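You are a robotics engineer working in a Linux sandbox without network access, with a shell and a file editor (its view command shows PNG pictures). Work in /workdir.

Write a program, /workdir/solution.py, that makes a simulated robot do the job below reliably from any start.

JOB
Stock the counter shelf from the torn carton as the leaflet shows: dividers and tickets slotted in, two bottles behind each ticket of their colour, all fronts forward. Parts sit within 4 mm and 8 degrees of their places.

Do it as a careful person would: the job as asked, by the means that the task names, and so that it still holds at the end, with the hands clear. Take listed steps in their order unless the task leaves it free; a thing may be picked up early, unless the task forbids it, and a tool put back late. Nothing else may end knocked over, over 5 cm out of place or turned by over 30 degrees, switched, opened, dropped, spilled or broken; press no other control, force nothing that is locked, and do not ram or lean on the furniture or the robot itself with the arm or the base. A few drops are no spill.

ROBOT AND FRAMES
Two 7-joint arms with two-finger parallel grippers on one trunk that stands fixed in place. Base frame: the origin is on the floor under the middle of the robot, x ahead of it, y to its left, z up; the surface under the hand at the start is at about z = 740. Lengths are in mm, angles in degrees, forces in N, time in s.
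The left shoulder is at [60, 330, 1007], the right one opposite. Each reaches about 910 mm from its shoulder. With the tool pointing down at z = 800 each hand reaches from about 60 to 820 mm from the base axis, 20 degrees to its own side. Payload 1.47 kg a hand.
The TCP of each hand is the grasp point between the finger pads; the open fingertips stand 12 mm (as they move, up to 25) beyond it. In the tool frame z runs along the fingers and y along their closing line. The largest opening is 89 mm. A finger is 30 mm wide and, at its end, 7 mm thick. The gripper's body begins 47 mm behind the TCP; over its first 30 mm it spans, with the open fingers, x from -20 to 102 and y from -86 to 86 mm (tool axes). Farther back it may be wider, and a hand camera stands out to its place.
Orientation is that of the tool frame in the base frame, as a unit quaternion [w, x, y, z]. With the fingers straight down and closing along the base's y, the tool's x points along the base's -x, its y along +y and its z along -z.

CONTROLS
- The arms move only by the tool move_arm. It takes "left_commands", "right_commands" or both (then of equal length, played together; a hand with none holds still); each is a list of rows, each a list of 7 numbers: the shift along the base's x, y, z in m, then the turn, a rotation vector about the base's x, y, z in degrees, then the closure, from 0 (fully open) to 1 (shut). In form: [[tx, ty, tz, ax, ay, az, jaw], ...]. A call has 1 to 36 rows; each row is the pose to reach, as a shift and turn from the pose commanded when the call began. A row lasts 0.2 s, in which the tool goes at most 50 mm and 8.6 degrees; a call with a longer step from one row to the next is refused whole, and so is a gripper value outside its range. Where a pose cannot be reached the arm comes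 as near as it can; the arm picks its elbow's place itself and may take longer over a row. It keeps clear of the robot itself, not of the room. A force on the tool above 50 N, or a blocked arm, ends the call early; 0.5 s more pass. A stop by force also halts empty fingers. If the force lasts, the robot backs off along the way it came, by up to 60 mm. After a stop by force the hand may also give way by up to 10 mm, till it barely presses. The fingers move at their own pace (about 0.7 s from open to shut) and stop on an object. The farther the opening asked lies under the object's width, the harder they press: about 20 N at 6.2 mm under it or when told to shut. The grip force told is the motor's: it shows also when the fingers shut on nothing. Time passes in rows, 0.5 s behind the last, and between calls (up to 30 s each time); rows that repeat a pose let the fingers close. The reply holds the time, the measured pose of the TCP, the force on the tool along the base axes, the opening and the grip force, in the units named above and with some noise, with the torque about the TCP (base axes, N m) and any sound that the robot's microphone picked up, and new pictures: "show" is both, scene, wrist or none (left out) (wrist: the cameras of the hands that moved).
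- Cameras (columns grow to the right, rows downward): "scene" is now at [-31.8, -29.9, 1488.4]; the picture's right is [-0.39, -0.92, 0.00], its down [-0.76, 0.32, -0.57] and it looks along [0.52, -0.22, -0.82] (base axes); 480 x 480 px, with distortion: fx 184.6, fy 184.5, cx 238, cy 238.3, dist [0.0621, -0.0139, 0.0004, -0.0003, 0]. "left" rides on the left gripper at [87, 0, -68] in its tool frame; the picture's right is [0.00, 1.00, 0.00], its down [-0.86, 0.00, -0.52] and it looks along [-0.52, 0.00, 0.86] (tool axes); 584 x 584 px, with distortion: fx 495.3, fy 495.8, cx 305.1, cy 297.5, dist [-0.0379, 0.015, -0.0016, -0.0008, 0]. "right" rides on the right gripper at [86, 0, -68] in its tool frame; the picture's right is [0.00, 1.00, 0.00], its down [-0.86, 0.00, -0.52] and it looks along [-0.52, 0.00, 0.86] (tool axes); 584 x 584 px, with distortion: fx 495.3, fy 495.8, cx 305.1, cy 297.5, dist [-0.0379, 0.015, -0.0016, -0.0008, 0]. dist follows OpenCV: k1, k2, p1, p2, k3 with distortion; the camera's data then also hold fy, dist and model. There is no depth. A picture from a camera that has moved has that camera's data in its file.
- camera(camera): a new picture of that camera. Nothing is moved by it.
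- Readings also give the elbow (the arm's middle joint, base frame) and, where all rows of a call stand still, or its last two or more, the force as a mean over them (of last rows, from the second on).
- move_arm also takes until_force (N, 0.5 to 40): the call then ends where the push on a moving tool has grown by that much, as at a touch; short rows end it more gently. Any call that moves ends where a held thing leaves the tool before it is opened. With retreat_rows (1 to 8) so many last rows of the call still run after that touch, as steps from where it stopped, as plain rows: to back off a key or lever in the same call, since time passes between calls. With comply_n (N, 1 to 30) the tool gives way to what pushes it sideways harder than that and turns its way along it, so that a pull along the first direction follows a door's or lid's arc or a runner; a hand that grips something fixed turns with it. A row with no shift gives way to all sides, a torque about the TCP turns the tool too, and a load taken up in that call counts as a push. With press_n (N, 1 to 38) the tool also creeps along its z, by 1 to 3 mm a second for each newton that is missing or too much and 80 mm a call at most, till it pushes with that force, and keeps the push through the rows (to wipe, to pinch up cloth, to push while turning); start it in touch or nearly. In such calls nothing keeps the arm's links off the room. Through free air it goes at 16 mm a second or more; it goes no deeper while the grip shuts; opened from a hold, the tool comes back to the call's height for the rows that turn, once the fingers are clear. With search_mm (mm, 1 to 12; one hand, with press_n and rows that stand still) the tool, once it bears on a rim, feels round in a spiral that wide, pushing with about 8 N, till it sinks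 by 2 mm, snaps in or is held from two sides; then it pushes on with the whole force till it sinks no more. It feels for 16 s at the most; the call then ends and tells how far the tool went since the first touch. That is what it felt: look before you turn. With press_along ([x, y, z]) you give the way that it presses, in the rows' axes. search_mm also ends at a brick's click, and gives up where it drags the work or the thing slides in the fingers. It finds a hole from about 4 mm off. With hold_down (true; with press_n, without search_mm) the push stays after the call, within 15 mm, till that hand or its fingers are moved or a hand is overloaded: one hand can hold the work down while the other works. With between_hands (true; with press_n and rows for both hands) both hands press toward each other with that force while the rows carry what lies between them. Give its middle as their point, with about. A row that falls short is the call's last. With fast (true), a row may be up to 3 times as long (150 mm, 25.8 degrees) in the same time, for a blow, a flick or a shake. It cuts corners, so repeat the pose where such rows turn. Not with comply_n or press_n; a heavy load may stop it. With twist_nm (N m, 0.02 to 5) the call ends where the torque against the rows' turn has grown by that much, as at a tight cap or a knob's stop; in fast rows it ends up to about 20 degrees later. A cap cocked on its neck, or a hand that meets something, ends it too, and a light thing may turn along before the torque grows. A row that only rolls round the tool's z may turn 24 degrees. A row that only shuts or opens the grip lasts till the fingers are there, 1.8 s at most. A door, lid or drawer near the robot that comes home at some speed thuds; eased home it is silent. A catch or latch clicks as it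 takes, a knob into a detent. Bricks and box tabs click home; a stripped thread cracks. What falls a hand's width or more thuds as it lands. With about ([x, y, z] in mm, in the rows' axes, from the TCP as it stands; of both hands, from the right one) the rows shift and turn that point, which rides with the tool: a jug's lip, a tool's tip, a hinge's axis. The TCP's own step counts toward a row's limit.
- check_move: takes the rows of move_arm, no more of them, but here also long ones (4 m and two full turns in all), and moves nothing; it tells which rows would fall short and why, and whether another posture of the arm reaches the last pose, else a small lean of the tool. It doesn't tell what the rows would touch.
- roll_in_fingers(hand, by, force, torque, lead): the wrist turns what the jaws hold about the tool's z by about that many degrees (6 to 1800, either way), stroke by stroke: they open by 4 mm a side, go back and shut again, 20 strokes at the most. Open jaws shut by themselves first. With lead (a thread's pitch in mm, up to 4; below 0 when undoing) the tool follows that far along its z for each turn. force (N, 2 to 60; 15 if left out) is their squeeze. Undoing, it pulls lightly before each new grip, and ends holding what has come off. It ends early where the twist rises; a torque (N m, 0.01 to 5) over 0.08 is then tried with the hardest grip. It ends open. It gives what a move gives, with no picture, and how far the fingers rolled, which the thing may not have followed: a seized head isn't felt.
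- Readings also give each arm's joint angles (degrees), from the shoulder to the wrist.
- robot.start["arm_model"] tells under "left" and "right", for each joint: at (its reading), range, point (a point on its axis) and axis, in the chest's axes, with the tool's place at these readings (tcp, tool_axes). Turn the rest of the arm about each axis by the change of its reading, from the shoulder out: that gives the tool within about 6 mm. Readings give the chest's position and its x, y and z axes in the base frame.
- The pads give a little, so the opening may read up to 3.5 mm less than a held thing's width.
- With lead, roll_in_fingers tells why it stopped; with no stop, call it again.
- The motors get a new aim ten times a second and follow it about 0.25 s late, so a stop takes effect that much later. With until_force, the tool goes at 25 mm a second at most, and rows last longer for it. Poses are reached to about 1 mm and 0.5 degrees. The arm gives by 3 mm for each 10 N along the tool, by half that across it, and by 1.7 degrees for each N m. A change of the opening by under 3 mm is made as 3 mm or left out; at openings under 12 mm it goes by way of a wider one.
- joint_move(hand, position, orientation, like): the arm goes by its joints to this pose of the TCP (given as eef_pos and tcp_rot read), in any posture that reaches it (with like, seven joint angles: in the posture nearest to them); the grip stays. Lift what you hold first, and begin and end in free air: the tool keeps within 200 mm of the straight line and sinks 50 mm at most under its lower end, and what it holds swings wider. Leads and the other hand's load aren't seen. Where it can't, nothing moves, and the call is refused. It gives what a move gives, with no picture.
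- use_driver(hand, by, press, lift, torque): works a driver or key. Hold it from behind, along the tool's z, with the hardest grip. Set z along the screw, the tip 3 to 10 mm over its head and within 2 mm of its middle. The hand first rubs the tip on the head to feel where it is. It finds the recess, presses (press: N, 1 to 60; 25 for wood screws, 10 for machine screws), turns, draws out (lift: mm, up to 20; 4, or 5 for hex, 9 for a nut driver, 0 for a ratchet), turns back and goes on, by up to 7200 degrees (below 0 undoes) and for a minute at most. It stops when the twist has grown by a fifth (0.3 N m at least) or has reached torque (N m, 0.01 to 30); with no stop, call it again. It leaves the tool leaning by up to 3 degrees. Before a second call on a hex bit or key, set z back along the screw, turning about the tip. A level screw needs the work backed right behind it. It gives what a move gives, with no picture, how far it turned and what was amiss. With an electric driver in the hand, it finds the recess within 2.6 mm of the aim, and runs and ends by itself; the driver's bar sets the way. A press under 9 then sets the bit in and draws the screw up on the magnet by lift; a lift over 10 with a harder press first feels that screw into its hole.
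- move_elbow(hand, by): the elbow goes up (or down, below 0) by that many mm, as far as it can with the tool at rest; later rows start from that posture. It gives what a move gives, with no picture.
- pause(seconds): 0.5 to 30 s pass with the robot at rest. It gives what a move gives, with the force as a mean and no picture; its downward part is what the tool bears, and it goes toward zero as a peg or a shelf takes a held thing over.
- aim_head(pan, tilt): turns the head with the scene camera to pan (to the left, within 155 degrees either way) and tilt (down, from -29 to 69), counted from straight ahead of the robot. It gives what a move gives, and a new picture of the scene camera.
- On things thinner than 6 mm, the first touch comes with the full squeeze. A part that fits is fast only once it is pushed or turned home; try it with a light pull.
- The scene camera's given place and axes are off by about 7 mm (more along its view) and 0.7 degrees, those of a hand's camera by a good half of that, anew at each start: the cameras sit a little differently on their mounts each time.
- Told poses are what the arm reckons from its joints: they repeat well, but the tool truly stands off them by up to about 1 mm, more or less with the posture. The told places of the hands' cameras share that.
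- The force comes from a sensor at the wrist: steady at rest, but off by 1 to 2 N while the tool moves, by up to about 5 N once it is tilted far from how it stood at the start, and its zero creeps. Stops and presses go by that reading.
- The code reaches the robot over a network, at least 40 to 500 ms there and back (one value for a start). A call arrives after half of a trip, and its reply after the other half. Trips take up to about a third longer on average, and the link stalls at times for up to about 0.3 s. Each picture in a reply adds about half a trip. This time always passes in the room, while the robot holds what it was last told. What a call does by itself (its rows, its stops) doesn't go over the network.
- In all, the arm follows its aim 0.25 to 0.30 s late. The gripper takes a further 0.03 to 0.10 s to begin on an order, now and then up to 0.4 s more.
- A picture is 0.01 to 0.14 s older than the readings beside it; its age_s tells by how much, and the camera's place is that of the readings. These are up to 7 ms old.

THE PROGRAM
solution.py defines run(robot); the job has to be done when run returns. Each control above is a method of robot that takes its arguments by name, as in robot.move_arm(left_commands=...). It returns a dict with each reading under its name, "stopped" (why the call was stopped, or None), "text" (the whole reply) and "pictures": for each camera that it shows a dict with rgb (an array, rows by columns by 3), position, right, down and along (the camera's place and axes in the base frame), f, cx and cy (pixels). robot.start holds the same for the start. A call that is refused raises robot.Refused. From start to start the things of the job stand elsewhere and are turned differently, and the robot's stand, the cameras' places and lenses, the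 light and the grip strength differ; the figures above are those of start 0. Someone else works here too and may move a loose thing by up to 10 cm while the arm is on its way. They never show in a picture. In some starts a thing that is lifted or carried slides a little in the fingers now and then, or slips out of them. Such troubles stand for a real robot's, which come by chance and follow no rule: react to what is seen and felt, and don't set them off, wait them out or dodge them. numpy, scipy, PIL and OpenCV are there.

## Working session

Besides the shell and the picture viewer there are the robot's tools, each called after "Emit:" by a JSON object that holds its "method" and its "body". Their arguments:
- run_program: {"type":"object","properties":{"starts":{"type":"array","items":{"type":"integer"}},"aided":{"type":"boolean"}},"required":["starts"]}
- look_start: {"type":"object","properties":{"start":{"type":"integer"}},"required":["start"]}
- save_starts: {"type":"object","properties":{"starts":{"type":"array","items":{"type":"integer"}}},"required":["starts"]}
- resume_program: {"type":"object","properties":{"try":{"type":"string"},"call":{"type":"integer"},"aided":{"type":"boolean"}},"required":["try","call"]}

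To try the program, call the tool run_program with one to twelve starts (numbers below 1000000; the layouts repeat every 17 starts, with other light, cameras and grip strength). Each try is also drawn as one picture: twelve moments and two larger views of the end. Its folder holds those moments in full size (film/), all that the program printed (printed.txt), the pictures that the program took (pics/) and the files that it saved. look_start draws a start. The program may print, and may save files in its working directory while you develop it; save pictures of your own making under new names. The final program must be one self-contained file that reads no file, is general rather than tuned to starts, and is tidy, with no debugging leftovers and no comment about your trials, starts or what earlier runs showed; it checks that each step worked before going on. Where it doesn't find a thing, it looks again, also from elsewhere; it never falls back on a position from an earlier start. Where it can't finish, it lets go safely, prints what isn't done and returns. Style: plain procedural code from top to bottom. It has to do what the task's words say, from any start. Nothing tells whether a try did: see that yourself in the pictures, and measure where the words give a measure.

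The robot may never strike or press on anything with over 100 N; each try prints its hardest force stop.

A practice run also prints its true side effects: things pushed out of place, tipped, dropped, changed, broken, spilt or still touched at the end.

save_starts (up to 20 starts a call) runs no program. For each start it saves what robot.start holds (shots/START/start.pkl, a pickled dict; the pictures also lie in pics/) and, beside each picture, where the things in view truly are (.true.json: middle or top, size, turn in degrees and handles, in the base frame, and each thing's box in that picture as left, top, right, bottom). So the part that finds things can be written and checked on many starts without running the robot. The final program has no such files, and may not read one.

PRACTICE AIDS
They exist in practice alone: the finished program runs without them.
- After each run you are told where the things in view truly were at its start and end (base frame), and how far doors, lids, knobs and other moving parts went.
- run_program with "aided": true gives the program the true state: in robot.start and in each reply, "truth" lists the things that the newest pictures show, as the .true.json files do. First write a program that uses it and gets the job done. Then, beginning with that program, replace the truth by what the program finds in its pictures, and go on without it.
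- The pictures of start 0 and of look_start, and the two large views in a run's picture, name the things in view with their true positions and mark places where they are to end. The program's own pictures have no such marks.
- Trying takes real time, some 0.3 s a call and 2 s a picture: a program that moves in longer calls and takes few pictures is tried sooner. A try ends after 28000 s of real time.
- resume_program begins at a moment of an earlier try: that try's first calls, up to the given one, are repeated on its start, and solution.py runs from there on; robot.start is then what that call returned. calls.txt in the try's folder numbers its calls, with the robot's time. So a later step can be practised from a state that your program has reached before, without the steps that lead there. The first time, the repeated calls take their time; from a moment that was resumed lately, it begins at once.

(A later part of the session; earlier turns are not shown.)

View /workdir/v/a.png

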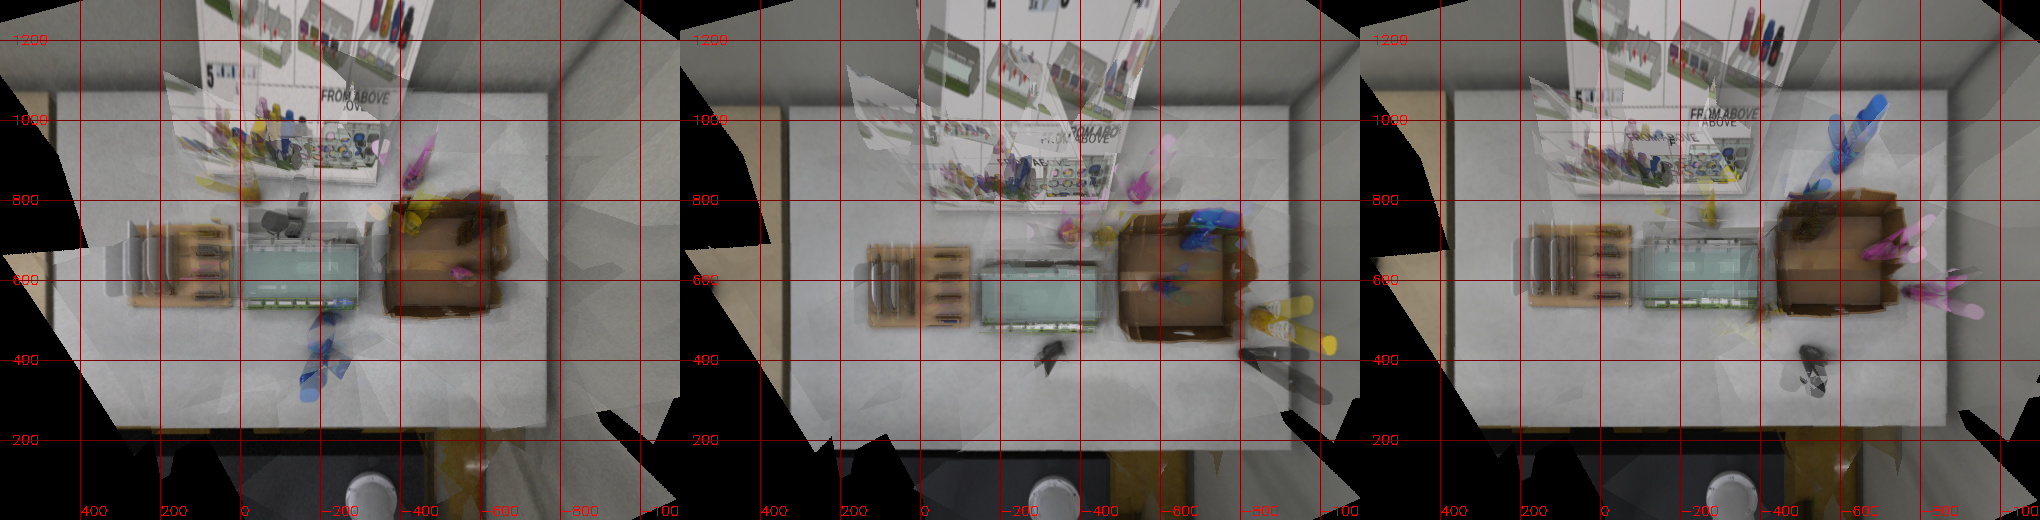

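```bash
cd /workdir && ls && wc -l src/* && cat src/a_core.py
```

```text
base.py
cal5.pkl
col.py
dev.py
dev_head.py
ev.py
exp1.py
exp_motion.py
f2.py
f3.py
f4.py
fitmodel.py
lay.py
lib.py
m4.pkl
m4b.pkl
mk.py
mont.py
off.py
pics
prog.py
runs
shapefit.py
shapes.pkl
shots
solution.py
src
start0
t1.py
t2.py
t3.py
v
  196 src/a_core.py
  155 src/b_shapes.py
  192 src/c_pictures.py
   56 src/d_fixtures.py
  131 src/e_parts.py
  730 total
"""Stock the counter shelf as its leaflet shows: dividers, tickets, back row, front row.

The right arm does the work and its wrist camera does the looking. Lengths are in mm and
angles in degrees. A pose is a 4 x 4 matrix. A box is a pose with three half sizes.
"""
import itertools

import cv2
import numpy as np
from scipy import ndimage, optimize
from scipy.spatial.transform import Rotation

X, Y, Z = np.eye(3)
DOWN = np.diag([-1.0, 1.0, -1.0])
SHOULDER = np.array([60.0, -330.0, 1007.0])
WRIST_SPAN = 630.0
TABLE_HEIGHT = 740.0
WIDE_OPEN = 89.0

world = {}


# ------------------------------------------------------------------ geometry

def unit(vector):
    return vector / (np.linalg.norm(vector, axis=-1, keepdims=True) + 1e-12)


def turn(axis, degrees=1.0):
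    return cv2.Rodrigues(np.radians(np.asarray(axis, float) * degrees))[0]


def turn_of(rotation):
    return Rotation.from_matrix(rotation).as_rotvec(degrees=True)


def heading(degrees):
    return turn(Z, degrees) @ X


def bearing(vector):
    return np.degrees(np.arctan2(vector[1], vector[0]))


def wrapped(degrees):
    return (degrees + 180) % 360 - 180


def frame(position=(0, 0, 0), rotation=np.eye(3)):
    pose = np.eye(4)
    pose[:3, :3], pose[:3, 3] = rotation, position
    return pose


def standing(x, y, z, yaw):
    return frame((x, y, z), turn(Z, yaw))


def inverse(pose):
    return frame(-pose[:3, 3] @ pose[:3, :3], pose[:3, :3].T)


def apply(pose, points):
    return np.asarray(points) @ pose[:3, :3].T + pose[:3, 3]


def shifted(pose, shift):
    return frame(pose[:3, 3] + shift, pose[:3, :3])


def turned_about(pose, rotation, pivot):
    return frame(pivot + rotation @ (pose[:3, 3] - pivot), rotation @ pose[:3, :3])


def difference(a, b):
    """Distance and angle between two poses."""
    return np.linalg.norm(a[:3, 3] - b[:3, 3]), np.linalg.norm(turn_of(a[:3, :3] @ b[:3, :3].T))


def lattice(*axes):
    return np.stack(np.meshgrid(*axes, indexing="ij"), -1)


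# ------------------------------------------------------------------ the arm

def azimuth(position):
    return bearing(position - SHOULDER)


def tool_rotation(yaw, swing=(0, 0, 0)):
    """Fingers down, turned about the vertical by yaw, then swung about a level axis."""
    return turn(Z, yaw) @ turn(swing) @ DOWN


def yaw_and_swing(pose):
    """Undo tool_rotation, with the yaw counted within the range of the last joint."""
    axis = np.cross(-Z, pose[:3, 2])
    swing = unit(axis) * np.degrees(np.arctan2(np.linalg.norm(axis), -pose[2, 2]))
    yaw = bearing((turn(-swing) @ pose[:3, :3] @ DOWN)[:, 0])
    middle = azimuth(pose[:3, 3]) - 168
    return middle + wrapped(yaw - middle), turn(Z, -yaw) @ swing


def stretch(pose):
    """How far the wrist has to be from the shoulder."""
    arm = pose[:3, 3] - 247 * pose[:3, 2] - SHOULDER
    along = arm @ pose[:3, 2]
    return np.hypot(along, np.sqrt(max(arm @ arm - along ** 2, 0)) - 76)


def eased(pose, pivot):
    """Lean the tool about the pivot just so far that the arm reaches."""
    axis = heading(azimuth(pose[:3, 3]) - 90)
    for lean in np.arange(0, 60, 0.5):
        leaned = turned_about(pose, turn(axis, lean), pivot)
        if stretch(leaned) <= WRIST_SPAN:
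            break
    return leaned


def between(start, end, step=36.0):
    """Poses from start to end that take the wrist the way round that it can go."""
    (yaw0, swing0), (yaw1, swing1) = yaw_and_swing(start), yaw_and_swing(end)
    shift = end[:3, 3] - start[:3, 3]
    count = int(max(np.linalg.norm(shift) / step, (abs(yaw1 - yaw0) + np.linalg.norm(swing1 - swing0)) / 7.5)) + 1
    return [frame(start[:3, 3] + shift * t, tool_rotation(yaw0 + (yaw1 - yaw0) * t, swing0 + (swing1 - swing0) * t))
            for t in np.arange(1, count + 1) / count]


def measured_pose():
    w, x, y, z = world["reply"]["right_tcp_rot"]
    return frame(world["reply"]["right_eef_pos"], Rotation.from_quat([x, y, z, w]).as_matrix())


def opening():
    return world["reply"]["right_gripper_width"]


def rows_for(poses):
    start = world["commanded"]
    return [[*((pose[:3, 3] - start[:3, 3]) / 1000).tolist(), *turn_of(pose[:3, :3] @ start[:3, :3].T).tolist(), world["jaw"]]
            for pose in poses]


def move(poses, width=None, step=40.0, hold=1, **options):
    """Go through the poses. Returns None on arrival, else "lost", "touch" or "short"."""
    if width is not None:
        world["jaw"] = float(np.clip(1 - width / WIDE_OPEN, 0, 1))
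    path, last = [], world["commanded"]
    for pose in poses:
        shift, twist = pose[:3, 3] - last[:3, 3], turn_of(pose[:3, :3] @ last[:3, :3].T)
        count = int(max(np.linalg.norm(shift) / step, np.linalg.norm(twist) / 8.2)) + 1
        path += [frame(last[:3, 3] + shift * t, turn(twist, t) @ last[:3, :3]) for t in np.arange(1, count + 1) / count]
        last = pose
    path += [last] * hold
    for first in range(0, len(path), 36):
        piece = path[first:first + 36]
        reply = world["reply"] = world["robot"].move_arm(right_commands=rows_for(piece), **options)
        distance, angle = difference(measured_pose(), piece[-1])
        if reply["stopped"] or distance > 5 or angle > 4:
            world["commanded"] = measured_pose()
            if not reply["stopped"]:
                return "short"
            return "lost" if "left the tool" in reply["stopped"] else "touch"
        world["commanded"] = piece[-1]
    return None


def raise_elbow():
    """Bring the elbow back over the arm's own plane when it has drifted to one side."""
    joints = world["reply"]["right_joint angles"]
    if abs(joints[2]) < 45:
        return
    pose = world["commanded"]
    around = azimuth(pose[:3, 3])
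    like = [around, 0.0, 0.0, joints[3], 0.0, joints[5], float(np.clip(around - yaw_and_swing(pose)[0] - 180, -170, 170))]
    try:
        world["reply"] = world["robot"].joint_move(hand="right", position=world["reply"]["right_eef_pos"],
                                                   orientation=world["reply"]["right_tcp_rot"], like=[float(a) for a in like])
    except world["robot"].Refused:
        return
    world["commanded"] = measured_pose()


def stow_left_arm():
    shift = (np.array([330.0, 520.0, 1130.0]) - world["reply"]["left_eef_pos"]) / 1000
    count = int(np.linalg.norm(shift) / 0.04) + 1
    world["reply"] = world["robot"].move_arm(left_commands=[[*(shift * k / count).tolist(), 0, 0, 0, 0] for k in range(1, count + 1)])


def viewpoint(target, yaw, tilt, distance):
    """Tool pose whose camera looks at the target along the yaw, tilted from straight down."""
    rotation = tool_rotation(yaw, -Y * (tilt - 31))
    camera = target - distance * (rotation @ np.array([-0.52, 0, 0.86]))
    return eased(frame(camera - rotation @ np.array([86.0, 0, -68]), rotation), target)
```

```bash
cd /workdir && cat src/b_shapes.py src/c_pictures.py
```

```text
# ------------------------------------------------------------------ shapes
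# Boxes are kept as rows: three axes, the middle, the half sizes. The fixtures' x runs away
# from the robot. A part stands on its origin, with x along its width and its front toward -y.

def blocks(*extents):
    """Boxes from their extents (x from, x to, y from, y to, z from, z to)."""
    ends = np.array(extents, float).reshape(-1, 3, 2)
    return np.concatenate([np.tile(np.eye(3), (len(ends), 1, 1)), ends.mean(2)[:, None], abs(np.diff(ends))[:, None, :, 0] / 2], 1)


def placed(boxes, pose):
    moved = boxes.copy()
    moved[:, :4] = boxes[:, :4] @ pose[:3, :3].T
    moved[:, 3] += pose[:3, 3]
    return moved


def grown(boxes, margin):
    bigger = boxes.copy()
    bigger[:, 4] += margin
    return bigger


def corners(boxes):
    signs = np.array(list(itertools.product((-1, 1), repeat=3)))
    return boxes[:, 3:4] + (signs * boxes[:, 4:5]) @ boxes[:, :3]


def rim(x, y, half_x, half_y, z):
    points = [(x + i * half_x, y + j * half_y, z) for i, j in ((-1, -1), (1, -1), (1, 1), (-1, 1))]
    return list(zip(points, points[1:] + points[:1]))


def dotted(lines, spacing=5.0):
    """Points along the lines, and the direction at each."""
    points, directions = [], []
    for start, end in np.array(lines, float):
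        count = max(2, int(np.linalg.norm(end - start) / spacing))
        points += list(np.linspace(start, end, count + 2)[1:-1])
        directions += [unit(end - start)] * count
    return np.array(points), np.array(directions)


LANES = {"pink": 105.0, "yellow": 35.0, "blue": -35.0, "black": -105.0}
DIVIDER_SLOTS = (-70.0, 0.0, 70.0)
BOTTLE_ROWS = (22.5, -22.5)
SHELF_FLOOR = 30.0
TICKET_SLOT = (-76.5, 19.5)
TICKET_SOCKETS = [(x, -72.0) for x in (-75.0, -25.0, 25.0, 75.0)]
DIVIDER_SOCKETS = [(0.0, y) for y in (16.0, 58.0, 100.0)]
RACK_FLOOR = 8.0


def shelf_shape():
    boxes = [(-67.5, 67.5, -140, 140, 0, 30), (-70.4, -67.5, -140, 140, 0, 46), (-82.5, -67.5, -140, 140, 0, 32),
             (67.5, 70.4, -140, 140, 0, 99.5)]
    lines = [((x, -140, z), (x, 140, z)) for x, z in ((-67.5, 46), (-70.4, 46), (-82.5, 32), (-82.5, 0), (67.5, 99.5), (67.5, 46))]
    for side in (-1, 1):
        inner, outer = side * 140, side * 143.8
        boxes.append((-70.2, 70.2, inner, outer, 0, 85))
        lines += [((-82.5, inner, 0), (-82.5, inner, 32)), ((-82.5, inner, 32), (-70.4, inner, 32)),
                  ((-70.2, inner, 85), (67.5, inner, 85)), ((-70.2, outer, 85), (67.5, outer, 85)),
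                  ((-70.2, outer, 85), (-70.2, outer, 0)), ((-53.5, inner, 30), (53.5, inner, 30))]
        for y in LANES.values():
            low, high = (y + way * (35 if abs(y + way * 35) > 100 else 29.6) for way in (-1, 1))
            boxes.append((side * 53.5, side * 67.5, low, high, 0, 46))
            lines += [((side * 53.5, low, z), (side * 53.5, high, z)) for z in (30, 46)]
        for y, way in itertools.product(DIVIDER_SLOTS, (-1, 1)):
            lines += [((side * 53.5, y + way * 5.4, 46), (side * 67.5, y + way * 5.4, 46)),
                      ((side * 53.5, y + way * 2.5, 30), (side * 53.5, y + way * 2.5, 41))]
    for y in LANES.values():
        lines += rim(-77.3, y, 3.2, 28.5, 32)
    return dict(boxes=blocks(*boxes), edges=dotted(lines))


def rack_shape():
    boxes, lines = [(-100, 100, -125, 125, 0, 8)], rim(0, 0, 99.9, 124.7, 8)
    for sockets, half_x, half_y in ((TICKET_SOCKETS, 7.6, 32), (DIVIDER_SOCKETS, 72.6, 7.7)):
        for x, y in sockets:
            boxes.append((x - half_x, x + half_x, y - half_y, y + half_y, 0, 20))
            lines += rim(x, y, half_x, half_y, 8) + rim(x, y, half_x, half_y, 20) + rim(x, y, half_x - 3.1, half_y - 3.1, 20)
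    return dict(boxes=blocks(*boxes), edges=dotted(lines))


def ring_shape(heights, half_widths, half_depths, squareness, boxes):
    """A part as a stack of rounded rectangles, closed below and above."""
    angles = np.arange(40) * np.pi / 20
    power = np.pad(np.broadcast_to(squareness, len(heights)), 1, "edge")[:, None]
    radius = (abs(np.cos(angles)) ** power + abs(np.sin(angles)) ** power) ** (-1 / power)
    mesh = np.stack([np.r_[0.01, half_widths, 0.01][:, None] * radius * np.cos(angles),
                     np.r_[0.01, half_depths, 0.01][:, None] * radius * np.sin(angles),
                     np.pad(heights, 1, "edge")[:, None] + 0 * radius], -1)
    beside = np.roll(mesh, -1, 1)
    return dict(mesh=mesh, boxes=blocks(*boxes), height=heights[-1],
                normals=unit(np.cross(beside[1:] - mesh[:-1], mesh[1:] - beside[:-1])),
                middles=(mesh[1:] + mesh[:-1] + beside[1:] + beside[:-1]) / 4)


def bottle_shape(half_widths, squareness):
    heights = [0, 2.6, 8, 21, 36, 52, 67, 83, 95, 101.5, 106, 109, 109.01, 135]
    half_depths = [13.4, 14.9, 15.1, 15.2, 15.3, 15.3, 15.3, 15.3, 15.0, 14.8, 14.3, 13.9, 13.5, 12.2]
    return ring_shape(heights, half_widths + [19.4, 17.0], half_depths, [squareness] * 12 + [2.6, 2.6],
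                      [(-26.5, 26.5, -15.5, 15.5, 0, 109), (-19, 19, -13.2, 13.2, 109, 135)])


SHAPES = {
    "shelf": shelf_shape(),
    "rack": rack_shape(),
    "carton": dict(boxes=blocks((-125, 125, -142, 142, 0, 5), (-125, -119, -142, 142, 0, 85), (119, 125, -142, 142, 0, 85),
                                (-125, 125, -142, -136, 0, 85), (-125, 125, 136, 142, 0, 85))),
    "leaflet": dict(boxes=placed(blocks((0, 60, -212, 212, 0, 300)), frame(rotation=turn(Y, 27)))),
    "divider": ring_shape([0, 14, 28, 43, 49, 53.6, 56.9, 58], [66.5] * 4 + [65.3, 62.1, 57.2, 51.5], [2] * 8, 60,
                          [(-66.5, 66.5, -2, 2, 0, 58)]),
    "ticket": ring_shape([0, 14, 29, 43], [26] * 4, [2] * 4, 60, [(-26, 26, -2, 2, 0, 43)]),
    "pink": bottle_shape([22.3, 23.7, 25.2, 26.2, 24.4, 21.9, 21.6, 23.0, 23.8, 22.7, 21.4, 20.2], 2.4),
    "yellow": bottle_shape([20.5, 23.5, 24.6, 26.0, 26.4, 25.6, 24.3, 21.7, 19.7, 19.4, 19.4, 19.4], 2.2),
    "blue": bottle_shape([18.8, 20.0, 20.5, 21.7, 22.8, 24.0, 25.3, 26.4, 26.6, 26.4, 24.3, 20.0], 3.1),
    "black": bottle_shape([24.5, 26.0, 26.4, 26.6, 26.7, 26.7, 26.7, 26.7, 26.7, 26.7, 25.8, 23.4], 4.3),
}


def new_thing(kind, pose, colour=None):
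    return dict(kind=kind, colour=colour, pose=pose, shape=SHAPES[colour if kind == "bottle" else kind])


def boxes_of(things):
    return np.concatenate([placed(thing["shape"]["boxes"], thing["pose"]) for thing in things] + [np.zeros((0, 5, 3))])


def middle_of(part):
    return apply(part["pose"], Z * part["shape"]["height"] / 2)


def others(*excluded):
    """Every thing whose place is known, but for the given ones."""
    return [thing for thing in world["things"] if thing["pose"] is not None and not any(thing is other for other in excluded)]


def fingertip(width):
    return 25 - 0.93 * (55 - np.sqrt(55 ** 2 - (width / 2 - 8) ** 2))


def finger_boxes(width):
    """Both fingers and their linkage, in the tool frame."""
    tip, extents = fingertip(width), []
    for half_x, inner, outer, back, front in ((14, 0, 7, 11, 0), (15, 0, 13.5, 44, 11), (10, 2, 21, 53, 44),
                                              (10, 2, 35, 61, 53), (10, 2, 51, 100, 61)):
        outer = min(width / 2 + outer, 87)
        extents += [(-half_x, half_x, side * (width / 2 + inner), side * outer, tip - back, tip - front) for side in (-1, 1)]
    return blocks(*extents)


PALM_BOXES = blocks((-20, 20, -53, 53, -77, -47), (-38, 38, -53, 53, -150, -77), (20, 102, -25, 25, -125, -52), (-46, 46, -46, 46, -290, -150))


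# ------------------------------------------------------------------ pictures

CUES = {  # hue, saturation and brightness, the last as a share of the picture's grey
    "black": ((0, 360), (0.0, 0.30), (0.0, 0.42)),
    "pink": ((285, 338), (0.11, 1), (0.3, 9)),
    "yellow": ((43, 60), (0.45, 1), (0.35, 9)),
    "blue": ((192, 245), (0.33, 1), (0.2, 9)),
    "green": ((68, 115), (0.35, 1), (0.2, 9)),
    "glass": ((145, 188), (0.06, 0.22), (0.5, 9)),
    "card": ((15, 41), (0.3, 1), (0.1, 0.72)),
    "wood": ((20, 41), (0.24, 1), (0.72, 9)),
    "grey": ((0, 360), (0.0, 0.06), (0.42, 9)),
}
CUE = {name: number for number, name in enumerate(CUES, 1)}
UNSEEN = 255


def camera_of(view):
    return view["told"] @ world["mount"]


def project(view, points):
    camera, picture = camera_of(view), view["lens"]
    local = (points - camera[:3, 3]) @ camera[:3, :3]
    x, y = (local[..., axis] / np.maximum(local[..., 2], 1.0) for axis in (0, 1))
    k1, k2, p1, p2 = picture["dist"][:4]
    square = np.minimum(x * x + y * y, 1.5)
    scale = 1 + k1 * square + k2 * square ** 2 + 2 * (p1 * y + p2 * x).clip(-0.1, 0.1)
    return np.stack([picture["f"] * (x * scale + p2 * square) + picture["cx"], picture["fy"] * (y * scale + p1 * square) + picture["cy"]], -1)


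def view_from(reply):
    """The wrist picture of a reply, with its colour cast taken out and each pixel given a cue."""
    picture = reply["pictures"]["right"]
    rgb = cv2.GaussianBlur(picture["rgb"].astype(np.float32), (0, 0), 0.8) + 1
    sample = rgb[::5, ::5].reshape(-1, 3)
    level = sample.mean(1)
    greyish = (np.ptp(sample, axis=1) < 0.25 * level) & (level > 0.5 * np.percentile(level, 80))
    greyish |= not greyish.any()
    world["casts"].append(np.median(sample[greyish] / level[greyish, None], 0))
    rgb /= (np.median(world["casts"], 0) * np.percentile(level[greyish], 60)).astype(np.float32)
    hsv = cv2.cvtColor(cv2.GaussianBlur(rgb, (0, 0), 0.8), cv2.COLOR_RGB2HSV)
    cues = np.zeros(rgb.shape[:2], np.uint8)
    for name, limits in CUES.items():
        cues[cv2.inRange(hsv, *map(tuple, np.array(limits, float).T.tolist())) > 0] = CUE[name]
    axes = Rotation.from_matrix(np.array([picture["right"], picture["down"], picture["along"]], float).T).as_matrix()
    view = dict(told=frame(picture["position"], axes), lens={key: picture[key] for key in ("f", "fy", "cx", "cy", "dist")},
                rgb=rgb, tones=np.sqrt(rgb + 0.05), cues=cues)
    fingers = placed(grown(finger_boxes(reply["right_gripper_width"]), 4.5), measured_pose())
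    for outline in project(view, corners(fingers)):
        cv2.fillConvexPoly(cues, cv2.convexHull(outline.clip(-5000, 5000).astype(np.int32)), UNSEEN)
    cues[:3], cues[-3:], cues[:, :3], cues[:, -3:] = (UNSEEN,) * 4
    return view


def cues_at(view, points):
    pixels = np.round(project(view, points)).clip(0, len(view["cues"]) - 1).astype(int)
    return view["cues"][pixels[..., 1], pixels[..., 0]]


def sampled(image, pixels):
    return cv2.remap(image, pixels.astype(np.float32), None, cv2.INTER_LINEAR, borderMode=cv2.BORDER_REPLICATE)


def screened(view, points, boxes):
    """Which points have one of the boxes between them and the camera."""
    eye = camera_of(view)[:3, 3]
    if not len(points):
        return np.zeros(0, bool)
    middle = points.mean(0)
    along = np.clip((boxes[:, 3] - eye) @ (middle - eye) / np.sum((middle - eye) ** 2), 0, 1)
    aside = np.linalg.norm(eye + along[:, None] * (middle - eye) - boxes[:, 3], axis=1)
    boxes = boxes[aside < np.linalg.norm(boxes[:, 4], axis=1) + np.linalg.norm(points - middle, axis=1).max()]
    start = np.einsum("bij,bj->bi", boxes[:, :3], eye - boxes[:, 3])
    way = ((points - eye) @ boxes[:, :3].reshape(-1, 3).T).reshape(len(points), -1, 3) + 1e-9
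    low, high = (-boxes[:, 4] - start) / way, (boxes[:, 4] - start) / way
    enter, leave = np.minimum(low, high).max(2), np.maximum(low, high).min(2)
    return ((enter < leave) & (enter < 1) & (leave > 0)).any(1)


def in_sight(view, points, thing):
    """Which points on the thing the camera can see."""
    own = thing["shape"]["boxes"].copy()
    own[:, 4] = own[:, 4] * (0.7, 0.7, 0.97) if thing["kind"] == "bottle" else own[:, 4] - 0.7
    seen = cues_at(view, points) != UNSEEN
    seen[seen] = ~screened(view, points[seen], np.concatenate([placed(own, thing["pose"]), grown(boxes_of(others(thing)), -0.7)]))
    return seen


# ------------------------------------------------------------------ fitting shapes to edges

def outline_of(thing, view):
    """The points where the view should show an edge of the thing, and that edge's direction."""
    shape, pose = thing["shape"], thing["pose"]
    if "edges" in shape:
        points, directions = shape["edges"]
    else:
        mesh = shape["mesh"]
        facing = np.sum((apply(inverse(pose), camera_of(view)[:3, 3]) - shape["middles"]) * shape["normals"], -1) > 0
        crease = np.sum(shape["normals"][1:] * shape["normals"][:-1], -1) < 0.5
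        ring, around = np.nonzero((facing[1:] != facing[:-1]) | (crease & facing[1:]))
        starts, ends = mesh[ring + 1, around], mesh[ring + 1, (around + 1) % mesh.shape[1]]
        ring, around = np.nonzero(facing != np.roll(facing, 1, 1))
        upright = mesh[ring + 1, around, 2] - mesh[ring, around, 2] > 1
        starts, ends = np.r_[starts, mesh[ring, around][upright]], np.r_[ends, mesh[ring + 1, around][upright]]
        counts = np.round(np.linalg.norm(ends - starts, axis=1) / 2.6).astype(int)
        which = np.repeat(np.arange(len(counts)), counts)
        share = (np.arange(len(which)) - np.repeat(np.cumsum(counts) - counts, counts) + 0.5) / counts[which]
        points, directions = starts[which] + (ends - starts)[which] * share[:, None], unit(ends - starts)[which]
    points, directions = apply(pose, points), directions @ pose[:3, :3].T
    seen = in_sight(view, points, thing)
    return points[seen], directions[seen]


def find_edges(thing, view, reach, slide=0):
    """Look across the expected outline for edges, after sliding it as a whole to where it fits best.

    Returns the outline's points, their normals in the picture, and how far along these the edge is (NaN for none).
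    """
    points, directions = outline_of(thing, view)
    if len(points) < 20:
        return points[:0], np.zeros((0, 2)), np.zeros(0)
    pixels = project(view, points)
    along = unit(project(view, points + directions) - pixels)
    normals = along[:, ::-1] * (-1, 1)
    span = int(reach + 1.5 * slide) + 2
    steps = np.arange(-span, span + 0.1, 0.5)
    across = pixels[:, None] + steps[:, None] * normals[:, None]
    profile = sum(sampled(view["tones"], across + offset * along[:, None]) for offset in (-1.5, 0, 1.5)) / 3
    slope = np.linalg.norm(np.roll(profile, -1, 1) - np.roll(profile, 1, 1), axis=2)
    slope[:, [0, -1]] = 0
    rows, expected = np.arange(len(points)), np.zeros(len(points))
    if slide:
        offsets = lattice(*[np.arange(-slide, slide + 1)] * 2).reshape(-1, 2) @ normals.T
        strength = ndimage.gaussian_filter1d(slope / (slope + 0.06), 1.5, axis=1)
        expected = offsets[strength[rows, np.round(2 * (offsets + span)).astype(int)].sum(1).argmax()]
    peaks = (slope >= np.roll(slope, -1, 1)) & (slope > np.roll(slope, 1, 1)) & (slope > 0.014)
    away = (steps - expected[:, None]) / reach
    merit = peaks * np.sqrt(slope) * np.exp(-away ** 2) * (abs(away) <= 1)
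    best = merit.argmax(1).clip(1, len(steps) - 2)
    before, at, after = (slope[rows, best + k] for k in (-1, 0, 1))
    offset = steps[best] + 0.25 * (before - after) / np.minimum(before - 2 * at + after, -1e-6)
    return points, normals, np.where(merit.max(1) > 0, offset, np.nan)


FREE = (30, 30, 30, 30, 30, 30)
LEVEL = (30, 30, 0.5, 0.01, 0.01, 30)


def fit(things, views, stages, slack=LEVEL, calibrate=False):
    """Move the things until their outlines lie on the edges in the views.

    A stage is the reach and slide of one search for edges. The slack says how readily a thing
    shifts and turns along each base axis. With calibrate, the camera's seat on the hand is fitted too.
    """
    count = 6 * len(things)
    stiffness = 1 / np.r_[np.tile(slack, len(things)), np.repeat((3, 0.4) if calibrate else (1e-4, 1e-4), 3), np.full(3 * len(views), 0.25)] ** 2
    total = np.zeros(len(stiffness))
    for reach, slide in stages:
        slopes, misses = [], []
        for (i, thing), (j, view) in itertools.product(enumerate(things), enumerate(views)):
            points, normals, offsets = find_edges(thing, view, reach, slide)
            points, normals, offsets = (array[np.isfinite(offsets)] for array in (points, normals, offsets))
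            camera = camera_of(view)
            push = np.einsum("nkd,nd->nk", project(view, points[:, None] + np.eye(3)) - project(view, points)[:, None], normals)
            slope = np.zeros((len(points), len(total)))
            slope[:, 6 * i:6 * i + 6] = np.c_[push, np.radians(np.cross(points - pivot_of(thing), push))]
            slope[:, count:count + 6] = -np.c_[push @ camera[:3, :3], np.radians(np.cross(points - camera[:3, 3], push)) @ camera[:3, :3]]
            slope[:, count + 6 + 3 * j:count + 9 + 3 * j] = push
            slopes.append(slope)
            misses.append(offsets)
        slopes, misses = np.concatenate(slopes), np.concatenate(misses)
        change = np.zeros(len(total))
        for scale in np.geomspace(reach + slide, max(0.6, reach / 4), 5):
            weights = 0.3 / (1 + ((slopes @ change - misses) / scale) ** 2)
            change = np.linalg.solve((slopes.T * weights) @ slopes + np.diag(stiffness), (slopes.T * weights) @ misses - stiffness * total)
        total[:count + 6] += change[:count + 6]
        for thing, step in zip(things, change[:count].reshape(-1, 6)):
            thing["pose"] = shifted(turned_about(thing["pose"], turn(step[3:]), pivot_of(thing)), step[:3])
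        world["mount"] = world["mount"] @ frame(change[count:count + 3], turn(change[count + 3:count + 6]))


def pivot_of(thing):
    return middle_of(thing) if "height" in thing["shape"] else thing["pose"][:3, 3]


def edge_support(thing, views):
    """The share of the expected outline that the views show."""
    offsets = np.concatenate([find_edges(thing, view, 3)[2] for view in views])
    return np.sum(abs(offsets) < 1.5) / (len(offsets) + 10)
```

```bash
cd /workdir && cat src/d_fixtures.py src/e_parts.py; cat mk.py dev_head.py off.py t1.py
```

```text
# ------------------------------------------------------------------ finding the fixtures

AREA = ((220.0, 1000.0), (-930.0, 430.0))


def patch(cue, half_x, half_y, z):
    """Marks for a rectangle: its cue just inside the border, and not just outside."""
    inside, outside = (dotted(rim(0, 0, half_x + margin, half_y + margin, z), 30)[0] for margin in (-12, 14))
    return [(cue, point, 1 / len(inside)) for point in inside] + [(cue, point, -0.7 / len(outside)) for point in outside]


def drawing(y, z, spacing, drop):
    """Marks for a row of pink, yellow and blue bottles drawn on the leaflet."""
    return [(colour, (0.51 * (z - k * drop), y - k * spacing, z - k * drop), 1 / 12) for k, colour in enumerate(("pink", "yellow", "blue"))]


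MARKS = {
    "shelf": patch("glass", 53.5, 140, 30) + [("green", (-76, y, 32), 1 / 20) for y in np.linspace(-130, 130, 10)],
    "rack": patch("wood", 100, 125, 8),
    "carton": patch("card", 125, 142, 35),
    "leaflet": drawing(178, 68, 17, 4) + drawing(66, 84, 25, 8) + drawing(-82, 70, 30, 0) + drawing(-127, 187, 17.5, 4),
}


def share_of_cue(views, points, cue):
    """For each point, the share of the views that see the cue there."""
    seen = np.array([cues_at(view, points) for view in views])
    return (seen == CUE[cue]).sum(0) / ((seen != UNSEEN).sum(0) + 0.5)


def locate(kind, views, step=4.0):
    """Where on the table a fixture's marks agree best with the views, and how well."""
    xs, ys = (np.arange(low, high, step) for low, high in AREA)
    maps = {}
    for cue, point, _ in MARKS[kind]:
        if (cue, point[2]) not in maps:
            share = share_of_cue(views, lattice(xs, ys, [TABLE_HEIGHT + point[2]])[:, :, 0], cue)
            maps[cue, point[2]] = np.pad(ndimage.gaussian_filter(share, 1.0), 60).astype(np.float32)
    best = (-np.inf, None)
    for yaw in np.arange(-60, 60.1, 1.5):
        score = np.zeros((len(xs), len(ys)), np.float32)
        for cue, point, weight in MARKS[kind]:
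            i, j = np.round(turn(Z, yaw) @ point / step).astype(int)[:2] + 60
            score += weight * maps[cue, point[2]][i:i + len(xs), j:j + len(ys)]
        i, j = np.unravel_index(score.argmax(), score.shape)
        if score[i, j] > best[0]:
            best = (score[i, j], standing(xs[i], ys[j], TABLE_HEIGHT, yaw))
    return best


def socket_poses(kind):
    """Where plates of this kind stand in the rack."""
    sockets, yaw = (TICKET_SOCKETS, -90) if kind == "ticket" else (DIVIDER_SOCKETS, 0)
    return [world["rack"]["pose"] @ standing(x, y, RACK_FLOOR, yaw) for x, y in sockets]


# ------------------------------------------------------------------ finding the parts

VOXEL = 6.0
ROUGH = ((6, 8), (5, 0), (3, 0))
SURE = 0.7
FINE = ((3, 0), (2, 0), (2, 0))


def within(points, boxes):
    local = np.einsum("bij,nbj->nbi", boxes[:, :3], points[:, None] - boxes[:, 3])
    return (abs(local) <= boxes[:, 4]).all(2).any(1)


def floor_under(point):
    """The height of the table, or of the floor of the shelf or the carton, under a point."""
    for kind in ("shelf", "carton", "rack"):
        half = SHAPES[kind]["boxes"][0, 4]
        if world[kind]["pose"] is not None and (abs(apply(inverse(world[kind]["pose"]), point)[:2]) < half[:2]).all():
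            return world["shelf"]["pose"][2, 3] + 2 * half[2]
    return world["shelf"]["pose"][2, 3]


def tilt_of(pose):
    return np.degrees(np.arccos(np.clip(pose[2, 2], -1, 1)))


def showing(part, views, most=6):
    """The nearest few views that have the part in the picture."""
    ends = apply(part["pose"], np.outer((0.3, 0.6, 0.9), Z) * part["shape"]["height"])
    good = [view for view in views if np.sum(cues_at(view, ends) != UNSEEN) >= 2]
    return sorted(good, key=lambda view: np.linalg.norm(view["told"][:3, 3] - ends[1]))[:most]


def colour_support(part, views):
    """The share of the part's visible skin that has its colour."""
    skin = part["shape"]["middles"][1:-1, ::2].reshape(-1, 3) * (0.85, 0.85, 1)
    normals = part["shape"]["normals"][1:-1, ::2].reshape(-1, 3)
    agree = []
    for view in views:
        eye = apply(inverse(part["pose"]), camera_of(view)[:3, 3])
        points = apply(part["pose"], skin[np.sum(unit(eye - skin) * normals, 1) > 0.15])
        points = points[~screened(view, points, boxes_of(others(part)))]
        cues = cues_at(view, points)
        agree += list(cues[cues != UNSEEN] == CUE[part["colour"] or "grey"])
    return np.sum(agree) / (len(agree) + 5)


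def likeness(part, views):
    """From 0 to 1, how well the views bear out the part at its pose."""
    if not views:
        return 0.0
    return edge_support(part, views) * min(1.0, colour_support(part, views) / (0.25 if part["kind"] == "ticket" else 0.45))


def best_fit(part, guesses, views, slack):
    """Fit the part from each guessed pose and leave it at the best. Returns its likeness there."""
    tried = []
    for guess in guesses:
        part["pose"] = guess
        near = showing(part, views)
        if near:
            fit([part], near, ROUGH, slack)
            tried.append((likeness(part, near), part["pose"], near))
    if not tried:
        return 0.0
    _, part["pose"], near = max(tried, key=lambda entry: entry[0])
    fit([part], near, FINE, slack)
    return likeness(part, near)


def voxels_of(views):
    """The points over the table, with the cue that each view sees there."""
    points = lattice(*(np.arange(low, high, VOXEL) for low, high in AREA), TABLE_HEIGHT + np.arange(3, 200, VOXEL)).astype(np.float32)
    return points, np.array([cues_at(view, points) for view in views])


def cloud_of(part, views, voxels):
    """For each voxel that no known thing fills, how surely the views show the part's colour there."""
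    points, cues = voxels
    cloud = np.zeros(points.shape[:3], np.float32)
    likely = (cues == CUE[part["colour"]]).sum(0) >= np.maximum(2, 0.3 * (cues != UNSEEN).sum(0))
    known = boxes_of(others(part))
    spots = np.argwhere(likely)
    for piece in np.array_split(spots, len(spots) // 3000 + 1):
        index = tuple(piece.T)
        seen = np.array([cue[index] for cue in cues])
        counts = np.array([~screened(view, points[index], known) for view in views]) & (seen != UNSEEN)
        share = np.sum(counts & (seen == CUE[part["colour"]]), 0) / (counts.sum(0) + 0.7)
        cloud[index] = share * ~within(points[index], grown(boxes_of(others(part, world["shelf"], world["rack"], world["carton"])), 5))
    return cloud


def best_rod(cloud, points, tilts):
    """The middle and direction of the bottle-long line that runs through the most of the cloud."""
    thin = ndimage.gaussian_filter(cloud, 1.5) - 0.7 * ndimage.gaussian_filter(cloud, 5.0)
    spots = np.argwhere(thin > 0.1)
    if tilts == [0]:
        spots = spots[abs(points[tuple(spots.T)][:, 2] - TABLE_HEIGHT - 88) < VOXEL]
    best = (0.1, None)
    for tilt in tilts if len(spots) else []:
        for way in np.linspace(0, 360, 1 + int(24 * np.sin(np.radians(tilt))), endpoint=False):
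            direction = turn(heading(way), tilt) @ Z
            line = spots[:, None] + np.outer(np.linspace(-48, 48, 9), direction) / VOXEL
            score = ndimage.map_coordinates(thin, line.T, order=1).mean(0)
            if score.max() > best[0]:
                best = (score.max(), (points[tuple(spots[score.argmax()])].astype(float), direction))
    return best[1]


def search_bottle(part, views, voxels, upright):
    """Look for a bottle of the part's colour that is not known yet, upright or in any pose."""
    cloud, points = cloud_of(part, views, voxels), voxels[0]
    for _ in range(6):
        rod = best_rod(cloud, points, [0] if upright else list(range(0, 91, 15)))
        if rod is None:
            break
        middle, direction = rod
        if upright:
            guesses = [standing(*middle[:2], floor_under(middle), yaw) for yaw in (0, 45, 90, 135)]
        else:
            across = unit(np.cross(direction, Z + 0.01 * X))
            guesses = [frame(middle - axis * 67, turn(axis, roll) @ np.c_[across, np.cross(axis, across), axis])
                       for axis in (direction, -direction) for roll in (0, 60, 120)]
        if best_fit(part, guesses, views, LEVEL if upright else FREE) > SURE:
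            return True
        offset = points - middle
        cloud[np.linalg.norm(offset - (offset @ direction).clip(-50, 50)[..., None] * direction, axis=-1) < 18] = 0
    part["pose"] = None
    return False

import sys,glob
src=''.join(open(f).read() for f in sorted(glob.glob('src/[a-y]_*.py')))
open('prog.py','w').write(src)
extra=''.join(open(f).read() for f in sys.argv[1:] if f!='final')
open('solution.py','w').write(src.rstrip()+'\n' if 'final' in sys.argv else src+extra+open('dev_head.py').read())

# ---- development wrapper
import pickle as _pk, time as _tm, traceback as _tb
_LOG = []
class _Rec:
    def __init__(s, r):
        s._r = r; s.start = r.start; s.Refused = r.Refused; s._keep('start', {}, r.start)
    def _keep(s, name, kw, rep):
        d = dict(rep)
        d['pictures'] = {k: {**p, 'rgb': cv2.imencode('.png', p['rgb'])[1]} for k, p in rep.get('pictures', {}).items()}
        _LOG.append((name, kw, d))
    def __getattr__(s, name):
        def f(**kw):
            try: rep = getattr(s._r, name)(**kw)
            except s.Refused as e:
                _LOG.append((name, kw, {'refused': str(e)})); print('  REFUSED', name, e); raise
            s._keep(name, kw, rep)
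            if 'right_eef_pos' in rep:
                ex = [l[:230] for l in rep['text'].split('\n') if not l.startswith(('left_', 'right_', 'chest', 'head', 'time_s', 'right joints', 'stops so far'))]
                print(f"  #{len(_LOG)-1} t{rep['time_s']} {name[:5]} {rep['right_eef_pos']} w{rep['right_gripper_width']} F{rep['right_wrist_force']} j{np.round(rep['right_joint angles']).astype(int).tolist()}", 'PIC' if rep.get('pictures') else '', ex or '')
            elif name == 'check_move' and 'short' in rep['text']: print('  check', rep['text'][:200])
            return rep
        return f
_run = run
def run(robot):
    t = _tm.process_time()
    try: _run(_Rec(robot))
    except Exception: print('CRASH', _tb.format_exc())
    _pk.dump(_LOG, open('log.pkl', 'wb')); print('CPU', round(_tm.process_time() - t)); print('\n' * 3000)
from dev import *
import importlib, prog, time
from prog import *
def views_of(L,idx=None):
    world.update(mount=np.eye(4),casts=[],things=[]); V=[]
    for i,(n,k,r) in enumerate(L):
        if 'right' in r.get('pictures',{}) and (idx is None or i in idx):
            world['reply']=r=decode(r); v=view_from(r); v['i']=i; v['truth']=r.get('truth',[]); V.append(v)
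    return V
def truth_of(L): return list({tuple(t['centre']):t for n,k,r in L for t in r.get('truth',[])}.values())
def fixtures_true(T):
    d=max([t['centre'] for t in T if 'divider' in t['name']],key=lambda c:c[1]); rack=np.array([d[0],d[1]-100,740.]); return rack+[-20,-300,0],rack
def xyz(P): return np.round(np.r_[P[:3,3],bearing(P[:3,0])],1).tolist()
PAL=np.zeros((256,3),np.uint8); PAL[1:10]=[(0,0,0),(255,0,255),(255,255,0),(0,0,255),(0,200,0),(0,255,255),(110,60,0),(255,160,60),(200,200,200)]; PAL[0]=(120,120,120); PAL[255]=(90,0,0)
def draw(v,things,s=1.0,g=150):
    im=up(v['rgb']*g,s,1)
    for t in things:
        p,n,o=find_edges(t,v,3)
        for u,k in zip((583.5-project(v,p))*s-.5,o): cv2.circle(im,tuple(np.round(u).astype(int).tolist()),0 if s<1.5 else 1,(0,255,0) if abs(k)<1.5 else (0,0,255),-1)
    return im
def setup(V,survey,close):
    for k in MARKS: world[k]=new_thing(k,locate(k,survey)[1])
    world['things']=[world[k] for k in MARKS]
    plates=[new_thing(k,p) for k in ('ticket','divider') for p in socket_poses(k)]; world['things']+=plates
    for st in (((4,14),(4,8)),((3,4),(3,0),(2,0),(2,0))):
        fit([world['shelf'],world['rack']],close,st,calibrate=True)
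        for p,q in zip(plates,socket_poses('ticket')+socket_poses('divider')): p['pose']=q
from off import *
import sys
for s in map(int,sys.argv[1:]):
    L=load(9,s); V=views_of(L); T=truth_of(L); sh,rk=fixtures_true(T); 
    setup(V,V[1:12],V[12:19]); t0=time.time(); off=world['shelf']['pose'][:3,3]-sh
    vox=voxels_of(V[1:12]); t1=time.time(); o=[]
    for c in ('pink','yellow','blue','black')*2+('black','pink'):
        b=new_thing('bottle',None,c); world['things'].append(b)
        if search_bottle(b,V[1:12],vox,True):
            m=middle_of(b)-off; t=min([t for t in T if 'shamp' in t['name']],key=lambda t:np.linalg.norm(m-t['centre'])); N=showing(b,V[1:12])
            o.append(f"{c} {np.round(m-t['centre']).astype(int).tolist()} y{(bearing(b['pose'][:3,0])-t['yaw']+90)%180-90:.0f} t{tilt_of(b['pose']):.0f} n{len(N)} e{edge_support(b,N):.2f} c{colour_support(b,N):.2f}")
        else: o.append(c+' none')
    print(s,round(t1-t0,1),round(time.time()-t1,1),' | '.join(o))
```

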